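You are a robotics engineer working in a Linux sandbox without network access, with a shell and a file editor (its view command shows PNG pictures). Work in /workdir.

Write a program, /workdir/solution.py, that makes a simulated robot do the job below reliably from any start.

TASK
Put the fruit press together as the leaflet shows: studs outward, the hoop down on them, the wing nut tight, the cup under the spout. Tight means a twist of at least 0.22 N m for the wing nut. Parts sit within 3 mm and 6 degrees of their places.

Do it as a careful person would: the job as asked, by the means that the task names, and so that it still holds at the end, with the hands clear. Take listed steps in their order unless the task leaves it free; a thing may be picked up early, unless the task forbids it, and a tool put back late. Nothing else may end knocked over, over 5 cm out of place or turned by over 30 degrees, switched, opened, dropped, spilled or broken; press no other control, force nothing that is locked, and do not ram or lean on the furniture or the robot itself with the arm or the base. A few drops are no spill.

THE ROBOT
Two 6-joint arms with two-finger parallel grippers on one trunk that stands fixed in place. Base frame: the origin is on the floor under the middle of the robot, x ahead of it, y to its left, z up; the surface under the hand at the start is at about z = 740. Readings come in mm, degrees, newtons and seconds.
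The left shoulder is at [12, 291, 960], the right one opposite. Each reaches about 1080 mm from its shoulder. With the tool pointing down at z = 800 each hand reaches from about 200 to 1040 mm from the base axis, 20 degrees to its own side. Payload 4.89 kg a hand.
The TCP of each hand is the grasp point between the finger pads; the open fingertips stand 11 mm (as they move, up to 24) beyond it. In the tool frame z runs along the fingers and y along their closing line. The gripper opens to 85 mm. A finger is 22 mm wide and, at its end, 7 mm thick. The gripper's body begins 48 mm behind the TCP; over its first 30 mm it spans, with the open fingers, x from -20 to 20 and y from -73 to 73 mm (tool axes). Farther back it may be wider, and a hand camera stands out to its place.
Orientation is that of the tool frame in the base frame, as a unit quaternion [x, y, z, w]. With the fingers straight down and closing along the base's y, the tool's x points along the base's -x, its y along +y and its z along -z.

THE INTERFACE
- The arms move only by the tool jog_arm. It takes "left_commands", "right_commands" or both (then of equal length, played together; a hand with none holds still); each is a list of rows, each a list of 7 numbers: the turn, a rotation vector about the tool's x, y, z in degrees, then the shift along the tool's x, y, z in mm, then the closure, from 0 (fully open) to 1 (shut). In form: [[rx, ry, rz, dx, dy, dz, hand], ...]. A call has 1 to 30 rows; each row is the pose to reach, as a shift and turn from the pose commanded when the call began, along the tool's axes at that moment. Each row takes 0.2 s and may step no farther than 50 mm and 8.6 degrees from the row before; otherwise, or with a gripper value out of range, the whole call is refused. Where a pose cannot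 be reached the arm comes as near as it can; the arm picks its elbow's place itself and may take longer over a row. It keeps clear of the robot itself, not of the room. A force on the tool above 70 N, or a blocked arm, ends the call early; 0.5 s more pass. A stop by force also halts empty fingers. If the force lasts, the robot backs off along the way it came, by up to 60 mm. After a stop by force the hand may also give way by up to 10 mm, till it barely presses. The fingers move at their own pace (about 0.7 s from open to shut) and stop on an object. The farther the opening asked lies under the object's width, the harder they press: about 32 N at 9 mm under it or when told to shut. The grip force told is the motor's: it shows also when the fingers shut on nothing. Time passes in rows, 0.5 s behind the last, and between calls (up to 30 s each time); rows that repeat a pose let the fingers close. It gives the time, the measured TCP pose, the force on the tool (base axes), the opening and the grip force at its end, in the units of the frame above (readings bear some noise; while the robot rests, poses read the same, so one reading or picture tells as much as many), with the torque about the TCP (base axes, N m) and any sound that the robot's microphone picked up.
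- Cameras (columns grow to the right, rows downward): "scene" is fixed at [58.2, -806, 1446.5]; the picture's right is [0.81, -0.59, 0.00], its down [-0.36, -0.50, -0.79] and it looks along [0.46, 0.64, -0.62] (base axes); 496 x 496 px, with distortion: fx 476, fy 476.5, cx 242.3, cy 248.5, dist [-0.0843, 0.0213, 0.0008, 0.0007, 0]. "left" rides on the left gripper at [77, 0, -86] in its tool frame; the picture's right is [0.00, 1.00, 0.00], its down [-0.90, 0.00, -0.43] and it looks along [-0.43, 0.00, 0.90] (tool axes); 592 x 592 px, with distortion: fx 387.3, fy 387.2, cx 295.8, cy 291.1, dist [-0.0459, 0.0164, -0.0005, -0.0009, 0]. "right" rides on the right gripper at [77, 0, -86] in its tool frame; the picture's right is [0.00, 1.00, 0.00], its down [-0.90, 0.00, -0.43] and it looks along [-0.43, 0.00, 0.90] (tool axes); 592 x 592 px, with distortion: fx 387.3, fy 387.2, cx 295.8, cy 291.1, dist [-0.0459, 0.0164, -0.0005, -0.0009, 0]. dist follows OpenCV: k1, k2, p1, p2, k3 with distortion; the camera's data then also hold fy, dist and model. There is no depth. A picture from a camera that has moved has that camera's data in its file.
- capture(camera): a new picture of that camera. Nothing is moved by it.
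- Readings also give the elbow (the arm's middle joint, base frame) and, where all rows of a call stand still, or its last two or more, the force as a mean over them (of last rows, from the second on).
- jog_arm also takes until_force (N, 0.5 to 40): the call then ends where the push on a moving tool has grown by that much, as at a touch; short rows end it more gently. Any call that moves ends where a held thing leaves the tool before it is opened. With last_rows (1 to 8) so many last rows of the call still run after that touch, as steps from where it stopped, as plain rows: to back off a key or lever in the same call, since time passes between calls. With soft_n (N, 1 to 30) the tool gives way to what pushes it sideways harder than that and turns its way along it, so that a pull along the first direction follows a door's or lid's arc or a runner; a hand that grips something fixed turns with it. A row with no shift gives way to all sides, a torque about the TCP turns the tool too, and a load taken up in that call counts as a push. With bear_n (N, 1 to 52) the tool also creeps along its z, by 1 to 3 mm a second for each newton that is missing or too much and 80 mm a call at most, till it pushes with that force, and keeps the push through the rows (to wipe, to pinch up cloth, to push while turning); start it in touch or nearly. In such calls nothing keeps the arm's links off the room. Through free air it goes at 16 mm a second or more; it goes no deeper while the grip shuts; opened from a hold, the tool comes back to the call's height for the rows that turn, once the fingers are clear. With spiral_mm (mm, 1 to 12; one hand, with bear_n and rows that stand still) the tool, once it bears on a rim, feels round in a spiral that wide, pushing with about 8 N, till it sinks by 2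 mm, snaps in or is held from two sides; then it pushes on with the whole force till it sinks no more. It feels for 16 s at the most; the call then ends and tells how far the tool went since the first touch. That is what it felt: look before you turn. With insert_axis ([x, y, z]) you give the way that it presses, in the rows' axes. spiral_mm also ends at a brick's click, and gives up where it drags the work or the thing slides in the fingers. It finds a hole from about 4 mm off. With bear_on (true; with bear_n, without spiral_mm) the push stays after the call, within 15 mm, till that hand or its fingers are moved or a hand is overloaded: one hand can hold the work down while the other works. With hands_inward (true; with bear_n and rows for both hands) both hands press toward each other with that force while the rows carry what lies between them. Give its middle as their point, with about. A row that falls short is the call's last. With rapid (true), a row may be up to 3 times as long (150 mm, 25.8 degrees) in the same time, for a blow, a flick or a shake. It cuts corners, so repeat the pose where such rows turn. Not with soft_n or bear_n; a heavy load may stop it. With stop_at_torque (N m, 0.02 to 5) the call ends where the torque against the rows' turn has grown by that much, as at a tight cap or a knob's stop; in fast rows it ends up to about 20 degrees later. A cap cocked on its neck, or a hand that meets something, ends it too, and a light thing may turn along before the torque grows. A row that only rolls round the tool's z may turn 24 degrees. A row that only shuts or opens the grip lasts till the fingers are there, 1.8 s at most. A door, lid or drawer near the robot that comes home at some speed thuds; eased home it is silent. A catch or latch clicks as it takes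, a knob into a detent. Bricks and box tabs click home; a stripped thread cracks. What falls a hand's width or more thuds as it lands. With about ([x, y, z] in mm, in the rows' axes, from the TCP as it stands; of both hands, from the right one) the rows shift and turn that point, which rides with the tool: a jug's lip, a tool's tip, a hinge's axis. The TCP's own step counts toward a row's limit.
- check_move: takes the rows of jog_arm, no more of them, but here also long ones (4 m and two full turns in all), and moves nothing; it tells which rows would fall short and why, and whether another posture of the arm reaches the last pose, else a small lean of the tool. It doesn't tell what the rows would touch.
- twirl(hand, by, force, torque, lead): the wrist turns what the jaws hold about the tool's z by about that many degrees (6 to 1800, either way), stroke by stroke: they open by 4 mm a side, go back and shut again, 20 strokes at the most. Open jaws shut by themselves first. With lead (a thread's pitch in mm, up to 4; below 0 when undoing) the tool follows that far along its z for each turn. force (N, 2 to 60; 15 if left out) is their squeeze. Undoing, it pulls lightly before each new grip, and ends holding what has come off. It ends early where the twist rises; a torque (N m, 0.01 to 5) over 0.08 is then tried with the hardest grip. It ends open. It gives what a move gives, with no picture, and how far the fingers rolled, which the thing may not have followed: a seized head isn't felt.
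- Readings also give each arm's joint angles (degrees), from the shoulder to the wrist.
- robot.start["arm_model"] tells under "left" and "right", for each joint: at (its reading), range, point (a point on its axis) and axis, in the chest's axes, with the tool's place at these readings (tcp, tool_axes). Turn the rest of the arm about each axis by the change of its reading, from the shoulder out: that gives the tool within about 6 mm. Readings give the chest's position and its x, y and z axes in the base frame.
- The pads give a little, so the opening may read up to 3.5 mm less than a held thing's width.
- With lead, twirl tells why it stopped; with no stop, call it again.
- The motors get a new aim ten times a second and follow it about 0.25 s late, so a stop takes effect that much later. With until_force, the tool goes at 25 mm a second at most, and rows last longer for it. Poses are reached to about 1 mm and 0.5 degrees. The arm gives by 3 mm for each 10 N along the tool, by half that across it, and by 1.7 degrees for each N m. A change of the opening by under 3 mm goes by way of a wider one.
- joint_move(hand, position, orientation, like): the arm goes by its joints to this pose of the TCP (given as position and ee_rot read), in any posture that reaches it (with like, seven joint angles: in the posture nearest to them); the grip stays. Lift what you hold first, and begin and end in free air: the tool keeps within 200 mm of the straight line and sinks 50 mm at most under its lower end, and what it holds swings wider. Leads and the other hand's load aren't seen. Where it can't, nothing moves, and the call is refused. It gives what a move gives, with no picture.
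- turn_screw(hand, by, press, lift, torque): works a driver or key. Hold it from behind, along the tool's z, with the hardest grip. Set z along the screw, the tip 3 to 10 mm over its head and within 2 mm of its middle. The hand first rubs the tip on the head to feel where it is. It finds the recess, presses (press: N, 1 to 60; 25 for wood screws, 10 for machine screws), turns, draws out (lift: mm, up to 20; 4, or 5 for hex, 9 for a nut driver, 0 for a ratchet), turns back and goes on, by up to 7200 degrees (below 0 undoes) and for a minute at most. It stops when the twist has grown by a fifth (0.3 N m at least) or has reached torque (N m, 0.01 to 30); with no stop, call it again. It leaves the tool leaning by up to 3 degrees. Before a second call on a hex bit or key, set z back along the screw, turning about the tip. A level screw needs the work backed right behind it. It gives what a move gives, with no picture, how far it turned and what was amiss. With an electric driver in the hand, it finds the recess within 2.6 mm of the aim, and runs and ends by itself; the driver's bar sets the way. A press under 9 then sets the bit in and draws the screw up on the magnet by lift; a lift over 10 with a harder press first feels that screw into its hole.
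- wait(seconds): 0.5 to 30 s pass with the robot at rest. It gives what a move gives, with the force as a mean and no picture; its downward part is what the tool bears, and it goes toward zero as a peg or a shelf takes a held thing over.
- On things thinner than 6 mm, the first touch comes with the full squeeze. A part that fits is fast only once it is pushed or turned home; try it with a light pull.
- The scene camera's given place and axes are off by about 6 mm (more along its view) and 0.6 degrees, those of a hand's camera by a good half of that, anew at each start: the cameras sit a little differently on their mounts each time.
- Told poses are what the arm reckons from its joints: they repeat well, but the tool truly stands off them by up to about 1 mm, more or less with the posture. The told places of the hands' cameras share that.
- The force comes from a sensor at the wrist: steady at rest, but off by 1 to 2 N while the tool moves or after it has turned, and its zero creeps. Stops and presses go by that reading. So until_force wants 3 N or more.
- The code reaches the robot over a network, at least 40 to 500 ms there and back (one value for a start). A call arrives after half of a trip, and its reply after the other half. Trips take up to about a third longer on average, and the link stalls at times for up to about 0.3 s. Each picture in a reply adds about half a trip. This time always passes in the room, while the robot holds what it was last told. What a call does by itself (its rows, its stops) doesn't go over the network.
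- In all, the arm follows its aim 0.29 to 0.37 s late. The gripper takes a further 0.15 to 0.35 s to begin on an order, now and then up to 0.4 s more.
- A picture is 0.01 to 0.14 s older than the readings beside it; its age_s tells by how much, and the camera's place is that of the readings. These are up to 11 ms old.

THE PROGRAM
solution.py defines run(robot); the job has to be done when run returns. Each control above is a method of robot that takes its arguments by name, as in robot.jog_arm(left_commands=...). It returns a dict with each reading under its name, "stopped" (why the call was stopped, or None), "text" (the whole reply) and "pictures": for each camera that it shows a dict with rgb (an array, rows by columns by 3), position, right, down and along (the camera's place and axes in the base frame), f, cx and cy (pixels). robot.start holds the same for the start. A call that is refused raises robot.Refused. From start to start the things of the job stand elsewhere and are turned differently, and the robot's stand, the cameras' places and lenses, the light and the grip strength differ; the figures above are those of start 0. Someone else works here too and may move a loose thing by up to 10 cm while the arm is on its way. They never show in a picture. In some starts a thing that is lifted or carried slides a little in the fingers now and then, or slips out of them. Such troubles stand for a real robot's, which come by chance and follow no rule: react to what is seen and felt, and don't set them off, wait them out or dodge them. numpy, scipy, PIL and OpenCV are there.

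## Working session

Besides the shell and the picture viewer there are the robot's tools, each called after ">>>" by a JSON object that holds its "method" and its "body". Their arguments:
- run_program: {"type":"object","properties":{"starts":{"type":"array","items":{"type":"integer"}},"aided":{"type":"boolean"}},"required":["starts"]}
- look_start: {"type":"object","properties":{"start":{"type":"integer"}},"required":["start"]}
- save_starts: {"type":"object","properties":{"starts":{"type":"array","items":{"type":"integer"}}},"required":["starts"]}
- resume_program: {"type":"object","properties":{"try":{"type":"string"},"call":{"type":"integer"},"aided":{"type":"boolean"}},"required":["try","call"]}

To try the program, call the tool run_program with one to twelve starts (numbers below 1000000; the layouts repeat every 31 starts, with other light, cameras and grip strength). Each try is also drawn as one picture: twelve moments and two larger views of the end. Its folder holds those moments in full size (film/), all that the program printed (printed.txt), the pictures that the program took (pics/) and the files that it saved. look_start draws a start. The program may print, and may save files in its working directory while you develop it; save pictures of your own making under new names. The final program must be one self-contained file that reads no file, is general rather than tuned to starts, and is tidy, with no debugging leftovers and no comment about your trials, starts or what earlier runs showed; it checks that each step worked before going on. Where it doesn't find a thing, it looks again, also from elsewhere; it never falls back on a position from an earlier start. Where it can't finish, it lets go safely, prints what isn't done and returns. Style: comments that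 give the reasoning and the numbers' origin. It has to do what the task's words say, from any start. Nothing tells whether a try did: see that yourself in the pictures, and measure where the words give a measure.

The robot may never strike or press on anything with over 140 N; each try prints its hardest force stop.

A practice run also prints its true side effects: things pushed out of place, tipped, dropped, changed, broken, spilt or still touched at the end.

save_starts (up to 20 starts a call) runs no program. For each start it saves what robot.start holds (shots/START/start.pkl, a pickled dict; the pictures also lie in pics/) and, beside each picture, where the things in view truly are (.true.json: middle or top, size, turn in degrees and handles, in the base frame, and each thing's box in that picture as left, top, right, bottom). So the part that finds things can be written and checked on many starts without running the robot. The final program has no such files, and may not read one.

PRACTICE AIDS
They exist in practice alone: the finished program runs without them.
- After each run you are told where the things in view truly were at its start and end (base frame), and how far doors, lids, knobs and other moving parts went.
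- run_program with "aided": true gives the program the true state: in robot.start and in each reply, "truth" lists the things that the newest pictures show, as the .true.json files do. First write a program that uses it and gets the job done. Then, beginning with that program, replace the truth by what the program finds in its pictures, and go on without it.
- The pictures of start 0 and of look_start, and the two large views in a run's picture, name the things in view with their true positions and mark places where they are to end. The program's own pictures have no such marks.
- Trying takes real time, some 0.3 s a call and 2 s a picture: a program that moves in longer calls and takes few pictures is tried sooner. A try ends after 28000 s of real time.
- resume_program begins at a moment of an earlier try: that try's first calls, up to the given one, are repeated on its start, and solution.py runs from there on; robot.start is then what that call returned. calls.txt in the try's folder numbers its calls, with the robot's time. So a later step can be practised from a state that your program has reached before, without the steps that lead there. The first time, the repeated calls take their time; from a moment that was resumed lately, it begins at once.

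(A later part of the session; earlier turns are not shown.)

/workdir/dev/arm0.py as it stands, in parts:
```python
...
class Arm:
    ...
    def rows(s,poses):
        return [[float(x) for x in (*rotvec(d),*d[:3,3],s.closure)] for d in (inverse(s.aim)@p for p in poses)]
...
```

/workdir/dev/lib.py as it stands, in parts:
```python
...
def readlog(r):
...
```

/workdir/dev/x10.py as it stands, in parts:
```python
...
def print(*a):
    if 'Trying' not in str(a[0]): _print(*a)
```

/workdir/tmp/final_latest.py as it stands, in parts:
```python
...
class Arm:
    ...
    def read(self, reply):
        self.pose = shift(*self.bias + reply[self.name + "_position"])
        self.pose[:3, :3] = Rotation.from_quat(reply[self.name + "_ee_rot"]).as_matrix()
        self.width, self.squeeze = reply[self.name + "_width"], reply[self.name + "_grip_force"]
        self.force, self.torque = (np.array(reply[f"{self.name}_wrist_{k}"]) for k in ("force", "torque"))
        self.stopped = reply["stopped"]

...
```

```bash
cd /workdir && cat src/e_arm.py
```

```text
# --------------------------------------------------------------------------
# The arms
# --------------------------------------------------------------------------

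DOWN = turn(Y, 180)  # the fingers straight down, closing along y
OPEN = 85.0
CAMERA_AT = np.array([77.0, 0, -86])
# Link lengths, read from robot.start["arm_model"].
UPPER_ARM, FOREARM, WRIST_OFFSET, WRIST_LINK, TOOL_LENGTH = 425.0, 392.2, 134.0, 100.0, 242.0
LINK_RADIUS = 68.0  # balls this big, around the joints, hold all of the arm
HAND_BALLS = [(0, 20, -30), (0, -20, -30), (35, 0, -100), (0, 0, -100), (0, 0, -170)]
TRUNK = Body(Shape(200).box(-150, 110, -300, 300, 0, 1500).finish(), np.eye(4))  # as check_move tells of it
ROW, ROW_TURN = 45.0, 8.0  # a little under what one row may step
STIFFNESS = 1.8  # N for each mm that the hand is held back, as measured
TOUCH = 4.0  # N; the force reads up to 2 N off while the tool moves


def line(start, end, step=ROW, degrees=ROW_TURN):
    """Poses along the straight way, without the first."""
    distance, turned = gap(start, end)
    count = int(max(distance / step, turned / degrees)) + 1
    change = rotvec(inverse(start) @ end)
    return [shift(*(end - start)[:3, 3] * k / count) @ start @ turn(change, k / count) for k in range(1, count + 1)]


def away(tool):
    """The steepest way for the open fingers to leave what is between them."""
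    return unit(Z - tool[2, 1] * tool[:3, 1])


class Arm:
    """One arm with its hand and camera: what it reaches, and its simplest moves."""

    def __init__(self, robot, name):
        self.robot, self.name = robot, name
        self.side = 1 if name == "left" else -1
        self.base = np.add(robot.start["chest position"], robot.start["arm_model"][name]["point"][0])
        self.camera = Camera()
        self.bias, self.pictures = np.zeros(3), 0  # the tool's reading is up to 1 mm off the camera's told place
        self.read(robot.start)
        self.opening = min(self.width, OPEN)  # the width last asked for
        self.load = self.hold = None  # the thing it holds, and its pose in the tool frame

    def read(self, reply):
        self.pose = shift(*self.bias + reply[self.name + "_position"])
        self.pose[:3, :3] = Rotation.from_quat(reply[self.name + "_ee_rot"]).as_matrix()
        self.width, self.squeeze = reply[self.name + "_width"], reply[self.name + "_grip_force"]
        self.force, self.torque = (np.array(reply[f"{self.name}_wrist_{k}"]) for k in ("force", "torque"))
        self.stopped = reply["stopped"]

    def posture(self, pose):
        """The arm's pan, its wrist's reach and height, and the hand's pitch, lean and roll; also for many poses."""
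        x, y, z = (pose[..., :3, 3] - TOOL_LENGTH * pose[..., :3, 2] - self.base).T
        out = np.sqrt(np.maximum(x ** 2 + y ** 2 - WRIST_OFFSET ** 2, 1.0))
        pan = np.arctan2(y, x) + self.side * np.arctan2(WRIST_OFFSET, out)
        east, north, up, _ = np.swapaxes((pose @ DOWN).T, 0, 1)
        ahead, across = np.cos(pan) * east + np.sin(pan) * north, np.cos(pan) * north - np.sin(pan) * east
        pitch, lean, roll = np.arctan2(ahead[2], up[2]), -np.arcsin(np.clip(across[2], -1, 1)), np.arctan2(across[0], across[1])
        return np.array([np.degrees(pan), out - WRIST_LINK * np.cos(pitch), z + WRIST_LINK * np.sin(pitch),
                         *np.degrees([pitch, lean, roll])]).T

    def tool(self, posture):
        pan, out, up, pitch, lean, roll = posture
        return (shift(*self.base) @ turn(Z, pan) @ shift(out, -self.side * WRIST_OFFSET, up) @ turn(Y, pitch)
                @ shift(WRIST_LINK) @ turn(X, lean) @ turn(Z, roll) @ DOWN @ shift(z=TOOL_LENGTH))

    def slack(self, pose):
        """How far, in mm or degrees, the pose lies within the joints' ranges; also for many poses."""
        pan, out, up, pitch, lean, roll = self.posture(pose).T
        stretch = np.hypot(out, up)
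        return np.min([UPPER_ARM + FOREARM - 4 - stretch, stretch - 172, out - 40, 173 - abs(roll),
                       120 - abs(pan), 75 - abs(lean), 100 - abs(pitch + 20)], axis=0).T

    def joints(self, pose):
        """Points along the arm, the last four on its wrist; the elbow is always up."""
        pan, out, up, pitch, _, _ = self.posture(pose)
        stretch = np.hypot(out, up)
        cosine = (UPPER_ARM ** 2 + stretch ** 2 - FOREARM ** 2) / (2 * UPPER_ARM * stretch)
        rise = np.arctan2(up, out) + np.arccos(np.clip(cosine, -1, 1))
        elbow, wrist = UPPER_ARM * np.array([np.cos(rise), 0, np.sin(rise)]), np.array([out, 0, up])
        inward = -self.side * WRIST_OFFSET * Y
        links = np.vstack([np.linspace(0, elbow, 6) + inward, np.linspace(elbow, wrist, 6), wrist + inward / 2, wrist + inward])
        return np.vstack([apply(shift(*self.base) @ turn(Z, pan), links), apply(pose, -TOOL_LENGTH * Z)])

    def sweep(self, start, end):
        """Poses from start to end that change the posture evenly, so that no joint meets its stop."""
        first, last = self.posture(start), self.posture(end)
        for count in itertools.count(len(line(start, end))):
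            poses = [self.tool(posture) for posture in np.linspace(first, last, count + 1)]
            if all(distance < ROW and turned < ROW_TURN for distance, turned in map(gap, poses, poses[1:])):
                return poses[1:]

    def jog(self, poses, **options):
        """Play the poses as rows, and tell whether the hand got to the last.

        Rows count from the pose last commanded, but are reckoned here from the
        one measured: so each call makes up for the error of the one before.
        """
        closure = 1 - self.opening / OPEN
        for first in range(0, len(poses), 20):  # so few rows turn by less than 180 degrees
            batch = line(self.pose, poses[first]) + poses[first + 1:first + 20]
            steps = [inverse(self.pose) @ pose for pose in batch + batch[-1:]]
            rows = [np.r_[rotvec(step), step[:3, 3], closure].round(4).tolist() for step in steps]
            self.read(self.robot.jog_arm(**{self.name + "_commands": rows}, **options))
            if self.load:
                self.load.pose = self.pose @ self.hold
            distance, turned = gap(self.pose, batch[-1])
            if self.stopped or distance > 12 or turned > 3:
                return False
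        return True

    def follow(self, poses, **options):
        if not self.jog(poses, **options):
            raise Trouble(f"the {self.name} arm stopped short: {self.stopped}")

    def move(self, pose, step=ROW, **options):
        self.follow(line(self.pose, pose, step), **options)

    def fingers(self, opening):
        self.opening = float(np.clip(opening, 0, OPEN))
        self.read(self.robot.jog_arm(**{self.name + "_commands": [[0] * 6 + [1 - self.opening / OPEN]]}))

    @property
    def gripping(self):
        return self.width > self.opening + 1.2 and self.squeeze > 2

    def weigh(self):
        self.read(self.robot.wait(seconds=1))
        return -self.force[2]

    def hangs_lower(self, by):
        self.hold = inverse(self.pose) @ shift(z=-by) @ self.pose @ self.hold

    def hand(self, pose=None):
        return Body(hand_shape(round(self.width)), self.pose if pose is None else pose)

    def look(self):
        picture = self.robot.capture(camera=self.name)["pictures"][self.name]
        self.pictures += 1
        change = (picture["position"] - apply(self.pose, CAMERA_AT)) / self.pictures
        self.bias, self.pose = self.bias + change, shift(*change) @ self.pose
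        return View(picture, self.camera, self.hand())
```

```bash
cd /workdir && d=$(ls -d runs/038_start1142*) && sed -n 140,175p $d/calls.txt | cut -c1-400; cat $d/printed.txt | tail -20; cat dev/lib.py
```

```text
140 305.8 s jog_arm
141 311.5 s jog_arm
142 315.6 s jog_arm
143 317.0 s jog_arm
144 317.1 s capture
145 320.4 s jog_arm
146 320.5 s capture
147 323.8 s jog_arm
148 324.0 s capture
149 328.6 s jog_arm
150 333.7 s jog_arm
151 335.8 s jog_arm
152 335.9 s capture
153 339.3 s jog_arm
154 339.4 s capture
155 342.8 s jog_arm
156 342.9 s capture
157 346.3 s jog_arm
158 351.4 s jog_arm
159 351.5 s capture
160 354.8 s jog_arm
161 355.0 s capture
162 358.3 s jog_arm
163 358.4 s capture
164 362.5 s jog_arm
165 367.6 s jog_arm
166 369.5 s jog_arm
167 369.6 s capture
168 372.9 s jog_arm
169 373.1 s capture
170 376.4 s jog_arm
171 376.5 s capture
172 380.0 s jog_arm
173 383.9 s jog_arm
174 386.5 s jog_arm
175 386.6 s capture
Not done: notched block, plain block, plain block, pressure plate, stave, stave, stave, stave, stave, stave, stave, stave, stave, stave, hoop, wing nut, cup
import sys,pickle,time,glob,os
for f in sorted(glob.glob('/workdir/src/[a-z]_*.py')): exec(compile(open(f).read(),f,'exec'))
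np.set_printoptions(suppress=True,precision=2,linewidth=160)
def sheet(ims,cols,fn='/workdir/tmp/a.png'):
    ims=list(ims)
    while len(ims)%cols: ims.append(ims[0]*0)
    cv2.imwrite(fn,np.vstack([np.hstack(ims[i:i+cols]) for i in range(0,len(ims),cols)]))
def overlay(v,bodies,size=592,crop=None,gam=.8,dot=10,others=None):
    c,s=np.array([296,296.]),296
    if crop is not None: c=v.project(np.array(crop[:3],float))[0]; s=crop[3]*387/norm(v.eye-crop[:3])
    k=size/(2*s); M=np.array([[-k,0,size/2+k*c[0]],[0,-k,size/2+k*c[1]]])
    im=cv2.warpAffine((255*(v.image[:,:,::-1]/255.)**gam).astype(np.uint8),M,(size,size),flags=cv2.INTER_CUBIC)
    for i,b in enumerate(bodies):
        for m in matches(b,[v],others or bodies,2):
            for p in m.pixels@M[:,:2].T+M[:,2]: cv2.circle(im,(int(p[0]*16),int(p[1]*16)),dot,[(0,255,0),(255,255,0),(255,0,255),(255,100,50)][i%4],-1,cv2.LINE_AA,4)
    return im
def loadsurvey(s):
    D=pickle.load(open(sorted(glob.glob(f'/workdir/runs/0[01][089]_start{s}/log.pkl'))[0],'rb'))
    C={h:Camera() for h in HANDS}; V=[]
    for l in D['log']:
        T=np.eye(4); T[:3,3],T[:3,:3]=l['pose']
        V.append(View(l['pic'],C[l['h']],Body(hand_shape(85),T)))
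    return D,C,V
KINDS={k.name:k for k in list(globals().values()) if isinstance(k,Kind)}
def loadworld(s):
    D,C,V=loadsurvey(s); W=pickle.load(open(f'/workdir/tmp/world{s}.pkl','rb'))
    for h in C: C[h].correction=W['mounts'][h]
    return D,C,V,[Thing(KINDS[n],p) for n,p in W['things']]
exec(compile(open('/workdir/dev/z_dev.py').read(),'z_dev','exec')); _QUIET[0]=False
np.set_printoptions(suppress=True,precision=2,linewidth=160)
def rundir(r): return sorted(glob.glob(f'/workdir/runs/{r}*'),key=len)[0] if not os.path.isdir(r) else r
@functools.lru_cache(4)
def readlog(r):
    f=open(rundir(r)+'/log.pkl','rb'); L=[]
    while 1:
        try: L.append(pickle.load(f))
        except EOFError: break
    L=[l for l in L if not isinstance(l[2],str)]
    for k in ('left','right','scene'):
        P=[l[2]['pictures'][k] for l in L if k in (l[2].get('pictures') or {})]
        for p,fn in zip(P[::-1],sorted(glob.glob(rundir(r)+f'/pics/*_{k}.png'),key=lambda x:-int(os.path.basename(x).split('_')[0]))): p['file']=fn
    return L
def withpics(r,n,reply):
    reply=dict(reply)
    if reply.get('pictures'): reply['pictures']={k:dict(v,rgb=cv2.imread(v['file'])[:,:,::-1]) for k,v in reply['pictures'].items()}
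    return reply
def raw(r,ns=None,size=444,cols=4):
    L=readlog(r); ns=[n for n in (ns or range(1,len(L))) if n<len(L) and L[n][2].get('pictures')]
    ims=[cv2.resize(cv2.imread(list(L[n][2]['pictures'].values())[0]['file'])[::-1,::-1],(size,size),interpolation=cv2.INTER_AREA) for n in ns]
    for n,i in zip(ns,ims): cv2.putText(i,str(n),(5,18),0,.6,(255,255,255),2)
    sheet(ims,min(cols,len(ims)))
class EndOfLog(BaseException): pass
class Replay:
    """Gives back the recorded replies from call n on, whatever is asked."""
    class Refused(Exception): pass
    def __init__(s,r,n=0,stop=None):
        s.r=r; s.L=readlog(r); _N[0]=n; s.stop=stop or len(s.L)-1
        s.start={}
        for l in s.L[:n+1]: s.start.update(l[2])
    def __getattr__(s,name):
        def call(**kw):
            if _N[0]>=s.stop or s.L[_N[0]+1][0]!=name: raise EndOfLog(_N[0],name)
            _N[0]+=1; return withpics(s.r,_N[0],s.L[_N[0]][2])
        return call
def snaps(r): return sorted(int(os.path.basename(f)[4:-4]) for f in glob.glob(rundir(r)+'/snap*.pkl'))
def jobat(r,n,stop=None):
    k=max(x for x in snaps(r) if x<=n); job=Job(Replay(r,k,stop)); restore(job,rundir(r)+'/snap%d.pkl'%k); return job
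def viewat(r,n,job=None):
    job=job or jobat(r,max(n,snaps(r)[0])); L=readlog(r); rep=withpics(r,n,L[n][2]); h=list(rep['pictures'])[0]; a=job.bench.arms[HANDS.index(h)]
    st={}
    for l in L[:n+1]: st.update(l[2])
    a.read(st); return View(rep['pictures'][h],a.camera,a.hand())
def at(r,n):
    """job, arm, view at picture n"""
    job=Job(Replay(r,n)); restore(job,rundir(r)+'/at/%d.pkl'%n); v=viewat(r,n,job)
    return job,[a for a in job.bench.arms if a.camera is v.camera][0],v
def viewsbetween(r,a,b,job):
    L=readlog(r); return [viewat(r,n,job) for n in range(a,b+1) if L[n][0]=='capture' and L[n][1]['camera']!='scene']
def truthfit(kind,c,V,known,play=ANYHOW):
    """best pose of a thing near a point, searched with no colour or confirmation tests"""
    S=Search(V,[t for t in known if t.kind is PRESS],np.r_[c[:2],TABLE+2]-(80,80,0),np.r_[c[:2],TABLE+150]+(80,80,0),Body(Shape(200).box(0,1500,-1200,1200,600,1200).finish(),np.eye(4)))
    return S
```

```bash
cd /workdir && cat src/f_bench.py
```

```text
# --------------------------------------------------------------------------
# The bench: what is known to be where, and how to get about and look
# --------------------------------------------------------------------------

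LOOSE = (HOOP, PLATE, CUP, RACK, BOARD, PLAIN, NOTCHED, STAVE, NUT)  # the least mistakable first
MARGIN = 18.0  # mm kept from everything on a long move; it ends up to 3 mm off and rounds its corners
# Where to look, from the spindle, and with which yaw and pitch: the table's
# front half is seen about three times over, from different sides.
SURVEY = [(-190, 40, -40, 22), (-150, 260, -100, 28), (70, 260, -25, 20), (50, 460, 25, 20),
          (-140, 400, 90, 28), (-170, 470, 0, 15), (-170, 230, 15, 15),
          (-190, -140, -20, 15), (70, -300, 25, 18), (60, -500, -25, 18), (-100, -380, -80, 25), (-170, -460, 10, 15)]


def viewpoint(target, distance, yaw, pitch):
    """The tool's pose that shows the target a little above the open fingers."""
    return (shift(*target) @ turn(Z, yaw) @ turn(Y, -pitch) @ shift(z=distance) @ turn(Y, 15) @ DOWN
            @ shift(*-CAMERA_AT))


class Bench:
    def __init__(self, robot):
        self.robot = robot
        self.arms = [Arm(robot, name) for name in HANDS]
        self.things = []
        self.table = self.press = None
        self.middle = np.zeros(3)  # where the press roughly is
        self.rounds = self.surveys = 0

    def all(self, kind):
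        return [thing for thing in self.things if thing.kind is kind]

    def loose(self, kind):
        return [thing for thing in self.all(kind) if not thing.seat]

    def other(self, arm):
        return self.arms[arm is self.arms[0]]

    # ---- getting about

    def parked(self, arm):
        return shift(400, self.middle[1] / 2 + 560 * arm.side, TABLE + 360) @ DOWN

    def clearance(self, arm, pose, bodies, ignore=(), limit=MARGIN, idle_pose=None):
        """How far the bodies, and the arm with its tool at the pose, stay from all else; the other arm counts as parked."""
        idle = self.other(arm)
        spare = 30 * (idle_pose is None)  # where a move ends, leave room to get there
        idle_pose = self.parked(idle) if spare else idle_pose
        joints, idle_joints = arm.joints(pose), idle.joints(idle_pose)
        wrist, idle_balls = joints[-4:], np.vstack([idle_joints, apply(idle_pose, HAND_BALLS)])
        gaps = [limit, joints[:, 2].min() - LINK_RADIUS - TABLE, TRUNK.distance(wrist, 200).min() - LINK_RADIUS,
                norm(joints[:, None] - idle_balls).min() - 2 * LINK_RADIUS - spare]
        for body in bodies:
            gaps += [body.distance(idle_joints, 200).min() - LINK_RADIUS - spare,
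                     body.clearance(idle.hand(idle_pose), limit + spare) - spare, TRUNK.distance(body.cloud, limit).min()]
        if self.table:  # a wall may stand right behind the table, and 100 mm beside it
            low, high = self.table.shape.corners.min(0), self.table.shape.corners.max(0)
            gaps.append(np.min([high[0] - wrist[:, 0], high[1] + 95 - wrist[:, 1], wrist[:, 1] - low[1] + 95]) - LINK_RADIUS)
        for thing in self.things:
            if thing not in ignore:
                gaps += [body.clearance(thing, limit) for body in bodies]
                near = joints[thing.distance(joints, LINK_RADIUS + limit) < LINK_RADIUS + limit]
                gaps += [norm(thing.cloud - joint).min() - LINK_RADIUS for joint in near]
        return min(gaps)

    def roomy(self, arm, pose, idle_pose=None, margin=MARGIN):
        """Whether the arm, with what it holds, can pass through the pose at speed."""
        bodies = [Body(hand_shape(OPEN, 0), pose)]
        if arm.load:
            bodies = [arm.hand(pose), Body(arm.load.shape, pose @ arm.hold)]
        return (arm.slack(pose) > 0 and min(body.bottom for body in bodies) > TABLE + MARGIN
                and self.clearance(arm, pose, bodies, [arm.load], margin, idle_pose) >= margin)

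    def under_tray(self, points):
        """How far the tray overhangs the points; below 0, how far they are clear of it."""
        points = apply(inverse(self.press.pose), points)
        return TRAY_RADIUS - norm(points[points[:, 2] < TRAY_FLOOR - 4, :2]).min(initial=np.inf)

    def drawn_back(self, tool, distance):
        """The pose so far along the fingers' way in and out: the steepest, but lengthwise by the tray's overhang."""
        low = self.under_tray(apply(tool, [fingertip(0) * Z])) > -28
        return shift(*distance * (-tool[:3, 2] if low else away(tool))) @ tool

    def raised(self, arm, pose, height):
        """The pose lifted to the height, leaning toward the shoulder if it is out of reach otherwise."""
        pose = shift(z=max(0, height - pose[2, 3])) @ pose
        across = unit(np.cross(pose[:3, 3] - arm.base, Z))
        leaning = (about(pose[:3, 3], turn(across, lean)) @ pose for lean in range(0, 25, 2))
        return next((each for each in leaning if arm.slack(each) > 0), pose)

    def route(self, arm, goal):
        """Poses that lead up, across as low as there is room, and down to the goal."""
        start = arm.pose
        heights = np.arange(min(start[2, 3], goal[2, 3]), TABLE + 480, 20)
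        # Beside a wall or the trunk no height leaves the full margin; then a high way must do with less.
        for height, margin in [(each, MARGIN) for each in heights] + [(each, 1) for each in heights[:-8:-1]]:
            first, last = (self.raised(arm, pose, height) for pose in (start, goal))
            across = arm.sweep(first, last)
            halfway = [line(a, b, gap(a, b)[0] * 0.6 + 0.01)[0] for a, b in zip([first] + across, across)]
            if all(self.roomy(arm, pose, self.other(arm).pose, margin) for pose in halfway + across[:-1]):
                up = line(start, first, 25) + [first] if gap(start, first)[0] > 1 else []
                down = [last] + line(last, goal, 25) if gap(last, goal)[0] > 1 else []
                return up + across, down
        raise Trouble(f"no free way for the {arm.name} arm")

    def go(self, arm, goal):
        for poses in self.route(arm, goal):
            arm.follow(poses)

    def park(self, arm):
        if gap(arm.pose, self.parked(arm))[0] > 40:
            self.go(arm, self.parked(arm))

    def travel(self, arm, goal):
        """Go to the goal through free air, while the other arm waits aside."""
        self.park(self.other(arm))
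        self.go(arm, goal)

    # ---- looking

    def look_at(self, arm, target, distance, yaw, pitch):
        """A picture of the target, from as near the wished direction as the arm can get."""
        def direction(turned, pitched):
            return (turn(Z, turned) @ turn(Y, -pitched))[:3, 2]

        def misfit(option):
            farther, turned, pitched = option
            return angle(direction(yaw, pitch), direction(turned, pitched)) + 0.15 * abs(turned - yaw) + abs(farther - distance) / 10

        options = itertools.product(distance * np.array([1, 0.85, 1.2]), yaw + np.arange(-180, 180, 10), range(5, 56, 5))
        for option in sorted(options, key=misfit):
            pose = viewpoint(target, *option)
            if arm.slack(pose) > 8 and self.roomy(arm, pose):
                arm.opening = OPEN
                self.travel(arm, pose)
                return arm.look()
        raise Trouble("no viewpoint is in reach")

    def arm_for(self, point):
        return self.arms[int(point[1] < self.middle[1])]

    def find_press(self):
        """Find the press by its red tray, and learn from it how the hands' cameras truly sit."""
        scene, views, sightings = Camera(), [], []
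        for attempt in range(3):
            overview = [View(self.robot.capture(camera="scene")["pictures"]["scene"], scene)]
            self.middle = red_disc(overview + [arm.look() for arm in self.arms])[0]
            for arm in self.arms[::-1]:
                for yaw, pitch in ((70, 35), (0, 12), (-90, 30)):
                    views.append(self.look_at(arm, self.middle, 330 + 60 * attempt, arm.side * yaw, pitch))
                    sightings.append((views[-1], press_in(views[-1], red_disc(views[-1:])[0])))
            sightings = [(view, press) for view, press in sightings if press]
            # Someone may have moved it meanwhile: only what agrees with the last sighting counts.
            sightings = [(view, press) for view, press in sightings if np.all(np.less(gap(press.pose, sightings[-1][1].pose), (18, 3)))]
            if all(sum(view.camera is arm.camera for view, _ in sightings) > 1 for arm in self.arms):
                self.press = calibrate(sightings)
                self.things.append(self.press)
                return [view for view, _ in sightings]
        raise Trouble("the press is not to be seen")

    def move_press(self, pose):
        change, self.press.pose = pose @ inverse(self.press.pose), pose
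        for thing in self.things:
            if thing.seat:
                thing.pose = change @ thing.pose

    def sight_press(self, views):
        """Fit the press to the pictures, and tell whether they show it. The fit takes up the arm's own error too."""
        seen = Thing(PRESS, upright(self.press.pose))
        others = [thing for thing in self.things if thing is not self.press]
        fit([seen], views, others, (4, 4, 0.7, 0.12, 0.12, 3), (8, 4, 3))
        share = support(seen, views, others)
        note("  press", untwist(inverse(self.press.pose) @ seen.pose), share)
        # Little is left to see of the full press; but that it is just where it was speaks for it too.
        shown = share > SEEN - 0.1 * (gap(seen.pose, self.press.pose)[0] < 1.5)
        if shown:
            self.move_press(seen.pose)
        return shown

    def follow_press(self):
        """Find the press again after it has been moved."""
        views, before = self.look_around(self.press.centre, 430), self.press.pose
        for pose in [before] + press_poses(views, before[:3, 3], 130):
            self.move_press(pose)
            if self.sight_press(views):
                return
        self.move_press(before)

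    def look_around(self, point, distance):
        """Three pictures of a point, from other sides each time."""
        arm = self.arm_for(point)
        self.rounds += 1
        first = wrap(25 * self.rounds, 70)
        return [self.look_at(arm, point, distance, first + arm.side * yaw, pitch) for yaw, pitch in ((-80, 35), (0, 15), (80, 35))]

    def survey(self):
        """Pictures of the whole table, from other sides each time."""
        views = []
        for k, (x, y, yaw, pitch) in enumerate(SURVEY):
            target = self.press.pose[:3, 3] + (x, y, 25)
            yaw += wrap(50 * self.surveys, 170) * (-1) ** k
            views.append(self.look_at(self.arm_for(target), target, 450 - 70 * (self.surveys % 2), yaw, pitch))
        self.surveys += 1
        return views

    def explore(self):
        views = self.find_press() + self.survey()
        fit([self.press], views, [], STANDING, (6, 4, 3), adjust=with_cameras(views))
        self.table = table_top(views)
        # The leaflet stands behind the press and faces the robot.
        spindle = self.press.pose[:3, 3]
        behind, facing = spindle + [(100, -240, 0), (320, 240, 0)], [turn(Z, yaw) for yaw in np.arange(-24, 24.1, 1.5)]
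        self.things += Search(views, self.things, *behind, self.table).find(LEAFLET, 1, facing, [TABLE])
        self.gather(views, spindle, 900)
        kit = [thing for thing in self.things if thing.kind is not LEAFLET]
        fit(kit, views, kit, STANDING, (4, 3), adjust=with_cameras(views))
        if self.missing():
            self.gather(views + self.survey(), spindle, 900)

    def missing(self):
        return [(kind, kind.count - len(self.all(kind))) for kind in LOOSE if kind.count > len(self.all(kind))]

    def gather(self, views, point, reach):
        """Search the pictures, within reach of a point, for the things that are missing."""
        corners = self.table.shape.corners[:, :2]
        low = np.maximum(point[:2] - reach, corners.min(0) - 24)
        high = np.minimum(point[:2] + reach, corners.max(0))
        search = Search(views, self.things, (*low, TABLE + 2), (*np.maximum(low, high), TABLE + 200), self.table)
        n = len(self.things)  # DEV
        for kind, count in self.missing():
            self.things += search.standing(kind, count)
        for levels in ((0, 10), np.r_[17, 25, TRAY_FLOOR:SPINDLE_TOP:8]):  # on the table; on the rack or the press
            for kind, count in self.missing():
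                self.things += search.fallen(kind, count, np.add(TABLE, levels))
        note("gather", [(t.kind.name, t.centre.round(), t.pose[2, :3].round(2), round(float(t.support), 2)) for t in self.things[n:] if n > 5 or t.pose[2, 2] < 0.99], "missing", [(k.name, c) for k, c in self.missing()])

    def in_sight(self, thing, view):
        """Whether the picture must show the thing well, if it is where it is thought to be."""
        points = thing.cloud[::len(thing.shape.cloud) // 30]
        return (norm(view.eye - thing.centre) < 600
                and view.shows(points, [other for other in self.things if other is not thing]).mean() > 0.6)

    def verify(self, views):
        """Fit the loose things that two pictures must show, and forget those that are gone."""
        for thing in [thing for kind in LOOSE for thing in self.loose(kind)]:
            good = [view for view in views if self.in_sight(thing, view)]
            if len(good) > 1:
                if not thing.stands:
                    reconsider(thing, good, self.things)
                settle(thing, good, self.things, STANDING if thing.stands else ANYHOW, (8, 4, 3))
                if thing.support < SEEN:
                    note("gone", thing.kind.name, thing.centre, thing.support)
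                    self.things.remove(thing)

    def take_stock(self, point, distance=340):
        """Look again around a point: at what is known there, and for what is missing."""
        views = self.look_around(point, distance)
        self.verify(views)
        if self.missing():
            self.gather(views, point, 240)

    def take_stock_of_all(self, doubted):
        """Look at the whole table again, and seek the loose things of the doubted kind afresh."""
        views = self.look_around(self.press.centre, 380) + self.survey()
        for thing in [thing for thing in self.loose(doubted) if not thing.stands]:
            views += self.look_around(thing.centre, 300)
        self.things = [thing for thing in self.things if thing not in self.loose(doubted)]
        self.verify(views)
        self.gather(views, self.press.centre, 900)
```

```bash
cd /workdir && cat > tmp/q.py <<'E'
exec(open('dev/lib.py').read())
L=readlog('038_start1142')
for n in (149,150,157,164,172,173):
    l=L[n]; rows=l[1].get('right_commands')
    print(n,l[0],len(rows),rows[-1],{k:v for k,v in l[1].items() if 'commands' not in k}); print(l[2]['text'][:900]); print()
E
python tmp/q.py
```

```text
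149 jog_arm 19 [-16.2811, 75.6909, 44.7352, -46.2112, -15.8783, -47.0728, 0.0] {}
clock: 328.6
left_position: [400.2, 602.6, 1100.8]
left_ee_rot: [0.0, 1.0, -0.002, 0.002]
left_wrist_force: [-0.3, -1.0, -0.3]
left_wrist_torque: [0.13, -0.06, 0.01]
left_width: 85.1
left_grip_force: 0.1
left_joint angles: [-48.8, -17.8, 0.0, 111.0, 93.2, 89.7, -48.8]
left_elbow: [-20.0, 317.8, 1364.9]
right_position: [283.8, -440.5, 913.0]
right_ee_rot: [0.717, 0.622, 0.201, -0.241]
right_wrist_force: [2.2, 2.6, 0.0]
right_wrist_torque: [-0.3, 0.28, 0.16]
right_width: 85.1
right_grip_force: 0.0
right_joint angles: [-64.5, -25.9, 0.0, 143.0, 83.1, 75.8, 29.2]
right_elbow: [-13.1, -249.1, 1342.0]
right hand out of reach, approached as far as the arm can: row 14 (row 14: the arm would meet the robot's body; short by 4.0 mm and 4.0 degrees)
right joints allow a turn about the tool's z of: [0.0, -110.0]
chest position: [-0.1, -0.2, 959.8]
chest axes: [[1.0, 0.0, 0.0], [0.0, 1.0, 0.0], [0.0, 

150 jog_arm 21 [20.3407, 1.095, -157.3384, -7.3952, 51.9646, -109.2195, 0.0] {}
clock: 333.7
left_position: [400.1, 602.7, 1100.8]
left_ee_rot: [0.0, 1.0, -0.002, 0.002]
left_wrist_force: [-0.1, -0.8, 0.1]
left_wrist_torque: [0.1, -0.03, 0.0]
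left_width: 85.1
left_grip_force: 0.0
left_joint angles: [-48.8, -17.8, 0.0, 111.0, 93.2, 89.7, -48.7]
left_elbow: [-20.0, 317.8, 1364.9]
right_position: [335.3, -516.4, 991.3]
right_ee_rot: [-0.506, 0.838, 0.199, 0.056]
right_wrist_force: [0.7, 8.3, -1.5]
right_wrist_torque: [-0.99, 0.11, -0.05]
right_width: 85.1
right_grip_force: 0.1
right_joint angles: [-54.3, -18.9, 0.0, 125.4, 84.0, 82.0, -118.2]
right_elbow: [-15.0, -304.1, 1362.0]
right joints allow a turn about the tool's z of: [290.0, -50.0]
chest position: [-0.1, -0.1, 959.8]
chest axes: [[1.0, 0.0, 0.0], [0.0, 1.0, 0.0], [0.0, 0.0, 1.0]]

157 jog_arm 14 [-33.8363, 56.6084, 64.5424, -27.5435, -18.1873, 132.5439, 0.0] {}
clock: 346.3
left_position: [400.1, 602.6, 1100.8]
left_ee_rot: [0.0, 1.0, -0.002, 0.002]
left_wrist_force: [-0.2, -0.9, -0.7]
left_wrist_torque: [0.12, -0.03, 0.01]
left_width: 85.1
left_grip_force: 0.0
left_joint angles: [-48.7, -17.8, 0.0, 111.0, 93.2, 89.7, -48.7]
left_elbow: [-20.0, 317.8, 1364.9]
right_position: [292.2, -432.7, 919.0]
right_ee_rot: [0.663, 0.68, 0.243, -0.197]
right_wrist_force: [2.4, 2.3, 0.8]
right_wrist_torque: [-0.34, 0.29, 0.14]
right_width: 85.1
right_grip_force: 0.0
right_joint angles: [-65.3, -29.1, 0.0, 143.8, 82.0, 72.8, 18.1]
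right_elbow: [-19.9, -229.0, 1331.0]
right hand out of reach, approached as far as the arm can: row 9 (row 9: the arm would meet the robot's body; short by 7.0 mm and 7.0 degrees)
right joints allow a turn about the tool's z of: [0.0, -100.0]
chest position: [-0.1, -0.1, 959.8]
chest axes: [[1.0, 0.0, 0.0], [0.0, 1.0, 0.0], [0.0, 0.

164 jog_arm 17 [-9.0537, 79.0004, 24.2278, -74.1095, -10.9302, 137.0738, 0.0] {}
clock: 362.5
left_position: [400.0, 602.6, 1100.8]
left_ee_rot: [0.0, 1.0, -0.002, 0.002]
left_wrist_force: [0.6, -0.4, -0.1]
left_wrist_torque: [0.04, 0.08, 0.0]
left_width: 85.1
left_grip_force: 0.0
left_joint angles: [-48.7, -17.8, 0.0, 111.0, 93.2, 89.7, -48.7]
left_elbow: [-20.0, 317.8, 1364.9]
right_position: [281.8, -418.4, 913.9]
right_ee_rot: [0.748, 0.575, 0.126, -0.308]
right_wrist_force: [2.8, 1.1, 0.3]
right_wrist_torque: [-0.16, 0.31, 0.23]
right_width: 85.1
right_grip_force: 0.1
right_joint angles: [-55.6, -21.0, 0.0, 140.7, 82.3, 78.1, 45.3]
right_elbow: [-20.0, -291.1, 1356.9]
right hand out of reach, approached as far as the arm can: row 11 (row 11: the arm would meet the robot's body; short by 3.0 mm and 3.0 degrees)
right joints allow a turn about the tool's z of: [0.0, -140.0]
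chest position: [-0.1, -0.2, 959.8]
chest axes: [[1.0, 0.0, 0.0], [0.0, 1.0, 0.0], [0.0, 0.

172 jog_arm 12 [-15.7289, 51.477, 48.6139, -44.6323, -16.6505, 130.4468, 0.0] {}
clock: 380.0
left_position: [400.0, 602.7, 1100.8]
left_ee_rot: [0.0, 1.0, -0.002, 0.002]
left_wrist_force: [0.9, -0.1, -0.9]
left_wrist_torque: [-0.01, 0.13, 0.0]
left_width: 85.1
left_grip_force: 0.0
left_joint angles: [-48.8, -17.8, 0.0, 111.0, 93.2, 89.7, -48.8]
left_elbow: [-20.0, 317.8, 1364.9]
right_position: [297.1, -434.4, 925.7]
right_ee_rot: [0.746, 0.619, 0.176, -0.169]
right_wrist_force: [1.8, 1.6, -0.1]
right_wrist_torque: [-0.2, 0.23, 0.06]
right_width: 85.1
right_grip_force: 0.0
right_joint angles: [-61.1, -34.4, 0.0, 144.0, 85.9, 74.0, 36.1]
right_elbow: [-50.0, -205.9, 1311.2]
right hand out of reach, approached as far as the arm can: row 8 (row 8: the arm would meet the robot's body; short by 5.0 mm and 4.0 degrees)
right joints allow a turn about the tool's z of: [0.0, -130.0]
chest position: [0.0, -0.2, 959.8]
chest axes: [[1.0, 0.0, 0.0], [0.0, 1.0, 0.0001], [0.0, -

173 jog_arm 20 [9.749, -21.2231, -147.2187, -33.0459, -25.6615, -120.8705, 0.0] {}
clock: 383.9
left_position: [399.9, 602.8, 1100.8]
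left_ee_rot: [0.0, 1.0, -0.002, 0.002]
left_wrist_force: [0.4, -0.6, 0.0]
left_wrist_torque: [0.08, 0.04, 0.0]
left_width: 85.1
left_grip_force: 0.0
left_joint angles: [-48.8, -17.8, 0.0, 111.0, 93.2, 89.7, -48.7]
left_elbow: [-20.0, 317.8, 1364.9]
right_position: [271.5, -498.4, 995.7]
right_ee_rot: [-0.096, 0.978, 0.141, 0.122]
right_wrist_force: [0.4, 5.7, -1.7]
right_wrist_torque: [-0.71, -0.01, -0.31]
right_width: 85.1
right_grip_force: 0.0
right_joint angles: [-80.8, -47.5, 0.0, 137.4, 74.1, 75.1, -94.0]
right_elbow: [16.9, -109.1, 1247.0]
right hand out of reach, approached as far as the arm can: row 15 (row 15: the arm would meet the robot's body; short by 3.0 mm and 3.0 degrees)
right joints allow a turn about the tool's z of: [100.0, 0.0]
chest position: [-0.1, -0.1, 959.8]
chest axes: [[1.0, 0.0, 0.0], [0.0, 1.0, 0.0], [0.0, 0
```

```bash
cd /workdir && cat src/g_plan.py
```

```text
# --------------------------------------------------------------------------
# Choosing a part, a hand and a grip
# --------------------------------------------------------------------------

Grip = collections.namedtuple("Grip", "frame width cost")  # the tool's pose in the part's frame
End = collections.namedtuple("End", "cost thing pose opening")  # one end of a move; the pose is the part's
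Move = collections.namedtuple("Move", "cost arm grip pick place")

# For each kind, the surest first: the axis along which it can be pinched, its width there, and places for the fingertips.
BLOCK_PINCHES = [(X, 24, [(0, y, z) for y in (0, 22, -22, 34, -34, 44, -44) for z in (16.5, 21)]),
                 (Z, 34, [(x, y, 17) for x in (0, 4, -4) for y in (42, -42)])]
PINCHES = {
    BOARD: [(X, 29.4, [(0, y, z) for y in (30, 34) for z in (16, 19, 21.5, 23.5)]),
            (Y, 15.1, [(x, 29.85, z) for x in (0, 8, -8, 46.5, -46.5) for z in (16, 19, 21.5, 23.5)]),
            (Y, 61.8, [(x, 37.9, z) for x in (0, 10, -10) for z in (3, 8, 14)]),
            (Z, 13.8, [(0, 42, 6.9), (0, 50, 6.9)])],
    NOTCHED: BLOCK_PINCHES + [(Y, 29.6, [(0, 0, 27.5), (4, 0, 31), (-4, 0, 31), (8, 0, 33.2), (-8, 0, 33.2)])],
    PLAIN: BLOCK_PINCHES,
    PLATE: [(Y, 32, [(0, 0, 8), (0, 0, 11), (0, 0, 13.5)]),
            (Y, 80, [(x, 0, z) for x in (0, 9, -9) for z in (-3, 6.5, 10)])],
    STAVE: [(Y, 9.8, [(0, 0, z) for z in (72, 76, 79, 86, 92, 49, 14, 6)]),
            (X, 31.4, [(0, y, z) for y in (0, 2.4, -2.4, 4.6, -4.6) for z in (80, 90, 49, 18, 8)])],
    HOOP: [(Y, 3, [(0, 89.1, 2.5), (7.8, 89.1, 10.3), (-7.8, 89.1, 10.3)])],
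    NUT: [(Y, 24.6, [(0, 0, 4), (0, 0, 8), (0, 0, 15)]),
          (X, 57.4, [(0, y, z) for y in (0, 6, -6) for z in (12, 18, 25)]),
          # On its side the nut rolls by 18 degrees, till a wing meets the table: a pad must nearly touch that to catch the wing.
          *((apply(turn(Z, roll), X), 55.6, apply(turn(Z, roll), [(0, 10.3, 19), (0, 8, 12), (0, 3, 12)]))
            for roll in (18.4, -18.4))],
    CUP: [(Y, 56, [(0, 0, 15)]), (Y, 55, [(0, 0, 25), (8, 0, 23), (-8, 0, 23)])],
}
# Attitudes to put a part down in, the best first: from each, one move leads to one before it.
# A hand can turn a part by 115 degrees at most; one that then still leans is lowered on its edge.
RESTS = {
    BOARD: [turn(X, 90), turn(X, 141), turn(X, 180)],
    NOTCHED: [turn(X, 90)],
    PLAIN: [turn(X, 90)],
    PLATE: [turn(Y, 35), turn(Y, 65), turn(Y, 180)],
    STAVE: [turn(X, 90), turn(Y, 90)],
    NUT: [turn(X, 20), turn(X, 36), turn(X, 90), turn(X, 139), turn(X, 180)],
    CUP: [turn(Y, 83), turn(Y, 180)],
}
UNCROWDED = 4.5  # the least that Planner.crowding gives
PAD = np.array(list(itertools.product(np.linspace(-10, 10, 9), np.arange(-36, 0, 2.5))))


@functools.lru_cache(None)
def grips(kind):
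    """All pinches from all sides; a small patch under the pads, or one far off the middle, costs more."""
    part, found = Body(kind.shape, np.eye(4)), []
    for rank, (axis, width, tips) in enumerate(PINCHES[kind]):
        for tip, tilt in itertools.product(tips, range(0, 360, 15)):
            frame = shift(*tip) @ swing(Y, axis) @ turn(Y, tilt)
            patch = min((PAD[part.distance(apply(frame, np.insert(PAD, 1, y, 1)), 1) < 0.8] for y in (width / 2, -width / 2)), key=len)
            frame = frame @ shift(z=-fingertip(width))
            if len(patch) < 6:
                continue
            # A part that hangs beside the pads prises them apart: the hoop holds up to a lever of about 7 to 1.
            lever = abs((tip - part.centre)[:2] @ axis[:2]) / (np.ptp(patch @ frame[2, [0, 2]]) + 1)
            if lever < 6.8:
                narrow, wide = np.sqrt(np.linalg.eigvalsh(np.cov(patch.T)) + 0.5)
                cost = 6 * rank + 16 / narrow + 20 / wide + norm((tip - part.centre)[:2]) / 15 + lever
                found += [Grip(each, width, cost) for each in (frame, frame @ turn(Z, 180))
                          if part.clearance(Body(hand_shape(round(width + 7)), each), 2) > 1.2]
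    return found


def alike(kind, pose):
    """The poses in which a thing is just the same."""
    return [pose @ turn(Z, yaw) for yaw in np.arange(0, 360, 360 / (kind.fold or 20))]


def leans(pose):
    return 10 < angle(pose[:3, 2], Z) < 75


class Planner:
    def __init__(self, bench):
        self.bench = bench
        self.failures = []  # the moves that went wrong, so that a retry goes another way

    @staticmethod
    def strain(arm, tools):
        """What it costs the arm to work at poses: it is best upright, looking down, and well within its ranges."""
        slack = np.minimum(arm.slack(tools), arm.slack(shift(z=50) @ tools))
        far = (np.maximum(0, arm.side * (arm.base[1] - tools[..., 1, 3])) / 300) ** 2
        slant, camera = (np.degrees(np.arccos(np.clip(tools[..., 2, :3] @ axis, -1, 1))) for axis in (-Z, unit(CAMERA_AT)))
        cost = (slant / 15) ** 2 + (camera / 50) ** 3 + 60 / np.maximum(slack, 1) + far
        return np.where((slack > 5) & (slant < 63), cost, np.inf)

    def crowding(self, arm, grip, tool, thing, gaps):
        """What the things around cost a hand that opens by one of the gaps, and the best opening."""
        best = np.inf, 0
        for side_gap in gaps:
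            opening = min(round(grip.width + 2 * side_gap), OPEN)
            hand = Body(hand_shape(opening, round(grip.width)), tool)
            above = [Body(hand_shape(opening), self.bench.drawn_back(tool, k)) for k in (25, 55)]
            grazing = max(0, TABLE + 1 - hand.bottom)  # the arm gives, so a millimetre costs the table only 2 N
            if grazing < 1.5:
                room = self.bench.clearance(arm, tool, [hand] + above, [thing], 12)
                if room > 1.2:
                    best = min(best, (30 / room + 2 * gaps[0] / side_gap + 20 * grazing, opening))
                if room > side_gap:
                    break
        return best

    def best_end(self, arm, grip, options, strains, gaps, budget):
        """The cheapest of the options (thing, pose), if one costs less than the budget."""
        best = None
        for k in np.argsort(strains):
            if strains[k] + UNCROWDED >= budget:
                break
            thing, pose = options[k]
            crowding, opening = self.crowding(arm, grip, pose @ grip.frame, thing, gaps)
            if strains[k] + crowding < budget:
                budget = strains[k] + crowding
                best = End(budget, thing, pose, opening)
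        return best

    def best_move(self, things, goals):
        """The cheapest way for one hand to take one of the things to one of the goals, or None."""
        if not goals:
            return None
        kind = things[0].kind
        picks = [(thing, pose) for thing in things for pose in alike(kind, thing.pose)]
        places = [(things[0] if len(things) == 1 else None, pose) for goal in goals for pose in alike(kind, goal)]
        frames, candidates = np.array([grip.frame for grip in grips(kind)])[:, None], []
        for arm in self.bench.arms:
            strains = [self.strain(arm, np.array([pose for _, pose in options]) @ frames) for options in (picks, places)]
            for grip, at_pick, at_place in zip(grips(kind), *strains):
                # Mirror images of a grip cost the same, and may fail for the same reason.
                own = grip.cost + sum(12 if failed.arm is arm and failed.grip is grip else 3
                                      for failed in self.failures if abs(failed.grip.cost - grip.cost) < 1e-6)
                candidates.append((own + at_pick.min() + at_place.min(), own, arm, grip, at_pick, at_place))
        # Clearances take long to reckon, so they are found only for what may still turn out best.
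        best, least = None, 1000.0
        for bound, own, arm, grip, at_pick, at_place in sorted(candidates, key=lambda each: each[0]):
            if bound + 2 * UNCROWDED > least:
                break
            pick = self.best_end(arm, grip, picks, at_pick, (10, 4.5), least - own - at_place.min() - UNCROWDED)
            place = pick and self.best_end(arm, grip, places, at_place, (4, 2), least - own - pick.cost)
            if place:
                least = own + pick.cost + place.cost
                best = Move(least, arm, grip, pick, place)
        return best

    def free_spots(self, thing, count=5):
        """Places on the table with room for the thing and a slanted hand, near the press but apart."""
        bench = self.bench
        low, high = bench.table.shape.corners.min(0), bench.table.shape.corners.max(0)
        edge = thing.shape.radius + 30
        spots = np.array([(x, y, TABLE) for x in np.arange(low[0] + edge, bench.press.pose[0, 3] + 150, 25)
                          for y in np.arange(low[1] + 200, high[1] - 200, 25)])
        taken = np.vstack([other.cloud[::5, :2] for other in bench.things if other is not thing])
        room = np.array([norm(taken - spot[:2]).min() for spot in spots]) - thing.shape.radius
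        merit = np.where(room > 15, 5 * np.minimum(room, 70) - norm(spots - bench.press.pose[:3, 3] + 100 * X), -np.inf)
        found = []
        while len(found) < count and merit.max() > -np.inf:
            found.append(spots[merit.argmax()])
            merit[norm(spots - found[-1]) < 150] = -np.inf
        return found

    def leads_on(self, thing, pose, goals):
        """Whether one move could take the thing from that pose to one of the goals."""
        before, thing.pose = thing.pose, pose
        move = self.best_move([thing], goals)
        thing.pose = before
        return move is not None

    def rests(self, thing):
        """For each attitude to put the thing down in, its poses on the free spots."""
        spots = self.free_spots(thing)
        for rest in [np.eye(4)] + RESTS.get(thing.kind, []):
            rest = shift(*-apply(rest, thing.shape.centre)[:2], -Body(thing.shape, rest).bottom) @ rest
            turns = range(0, 360, 30) if thing.kind.fold or abs(rest[2, 2]) < 0.99 else (0,)
            yield [shift(*spot) @ turn(Z, yaw) @ rest for spot in spots for yaw in turns]

    def move_aside(self, thing, goals):
        """A move to a free spot, or None: as nearly upright as a grip allows, and if it can be, to where the next move gets further."""
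        for places in self.rests(thing) if self.best_move([thing], [thing.pose]) else ():
            if move := self.best_move([thing], places):
                if not goals or leans(move.place.pose) or self.leads_on(thing, move.place.pose, goals):
                    return move
                return self.best_move([thing], [place for place in places if self.leads_on(thing, place, goals)]) or move
            goals = goals + places
        return None

    def drag(self, thing):
        """A move that draws a lying thing to where it can be picked, with the shut fingers on its top; or None."""
        bench, start, cloud = self.bench, thing.pose, thing.cloud
        if thing.colour != "wood" or thing.bottom > TABLE + 4 or cloud[:, 2].max() > TABLE + 55:
            return None
        top = shift(*thing.centre[:2], cloud[norm((cloud - thing.centre)[:, :2]) < 12, 2].max())
        tools = np.array([top @ turn(Z, yaw) @ turn(X, tilt) @ DOWN @ shift(z=-fingertip(0))
                          for yaw in range(0, 360, 20) for tilt in (0, 20, -20, 40, -40)])
        others = [other for other in bench.things if other is not thing]

        def gaps(way):
            return np.array([Body(thing.shape, way @ start).clearance(other, 30) for other in others])

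        ways, least = [], np.minimum(gaps(np.eye(4)) - 1, 2)
        for direction in circle(1, 16):
            steps = (shift(*length * direction) for length in range(10, 90, 10))
            steps = list(itertools.takewhile(lambda step: np.all(gaps(step) > least), steps))
            ways += [np.array([np.eye(4)] + steps[:count]) for count in range(2, len(steps) + 1, 2)]
        for way in sorted(ways, key=lambda way: len(way) - gaps(way[-1]).min()):
            end = way[-1] @ start
            if bench.table.distance(apply(way[-1], cloud), 1).max() < 0.5 and self.leads_on(thing, end, [end]):
                options = [(self.strain(arm, way @ tool).max(), arm, tool) for arm in bench.arms for tool in tools]
                for cost, arm, tool in sorted(options, key=lambda each: each[0]):
                    if cost < np.inf and all(bench.clearance(arm, pose, [Body(hand_shape(0), pose)], [thing], 4) > 3 for pose in way @ tool):
                        return Move(cost, arm, Grip(inverse(start) @ tool, 0, 0), End(0, thing, start, 0), End(0, thing, end, 0))
        return None

    def hold_down(self, helper, rack):
        """The way for shut fingers into the rack's middle channel, close beside what the other hand holds there."""
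        arm, options = self.bench.other(helper), []
        middle = apply(inverse(rack.pose), arm.load.centre)[0]
        for offset, yaw, tilt, roll in itertools.product((25, -25, 40, -40, 60, -60, 85, -85), range(0, 360, 30), (30, 45, 55), (0, 90, 180, 270)):
            tool = (rack.pose @ shift(middle + offset, 0, 15) @ turn(Z, yaw) @ turn(X, tilt) @ turn(Z, roll) @ DOWN
                    @ shift(z=-fingertip(0)))
            way = np.array([shift(z=25) @ tool @ shift(z=-70), shift(z=25) @ tool, tool])
            lost = abs(offset) / (rack.shape.size[0] / 2 - np.sign(offset) * middle + 1)  # leverage, as the rack tips on its end
            if 0 < lost < 0.7:
                options.append((self.strain(helper, way).max() + 100 * lost + abs(wrap(yaw - 90, 180)) / 6, way))
        for cost, way in sorted(options, key=lambda each: each[0]):
            poses = [*way, *(shift(z=z) @ way[0] for z in (60, 120, 180))]
            if cost < np.inf and all(self.bench.clearance(helper, pose, [Body(hand_shape(0), pose)], [rack], 6, arm.pose) > 5 for pose in poses):
                return way
        return None

    def refuge(self, arm):
        """A free spot for what the arm holds, as it holds it; or None."""
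        grip = Grip(inverse(arm.hold), arm.width, 0)
        for places in filter(None, self.rests(arm.load)):
            strains = self.strain(arm, np.array(places) @ grip.frame)
            if end := self.best_end(arm, grip, [(arm.load, place) for place in places], strains, (5,), 1000):
                return end
        return None

    def feasible(self, arm, tool):
        """Whether the hand, shut on its load, can be at that pose."""
        return arm.slack(tool) > 0 and self.bench.clearance(arm, tool, [arm.hand(tool)], [arm.load], 1) > -1.5
```

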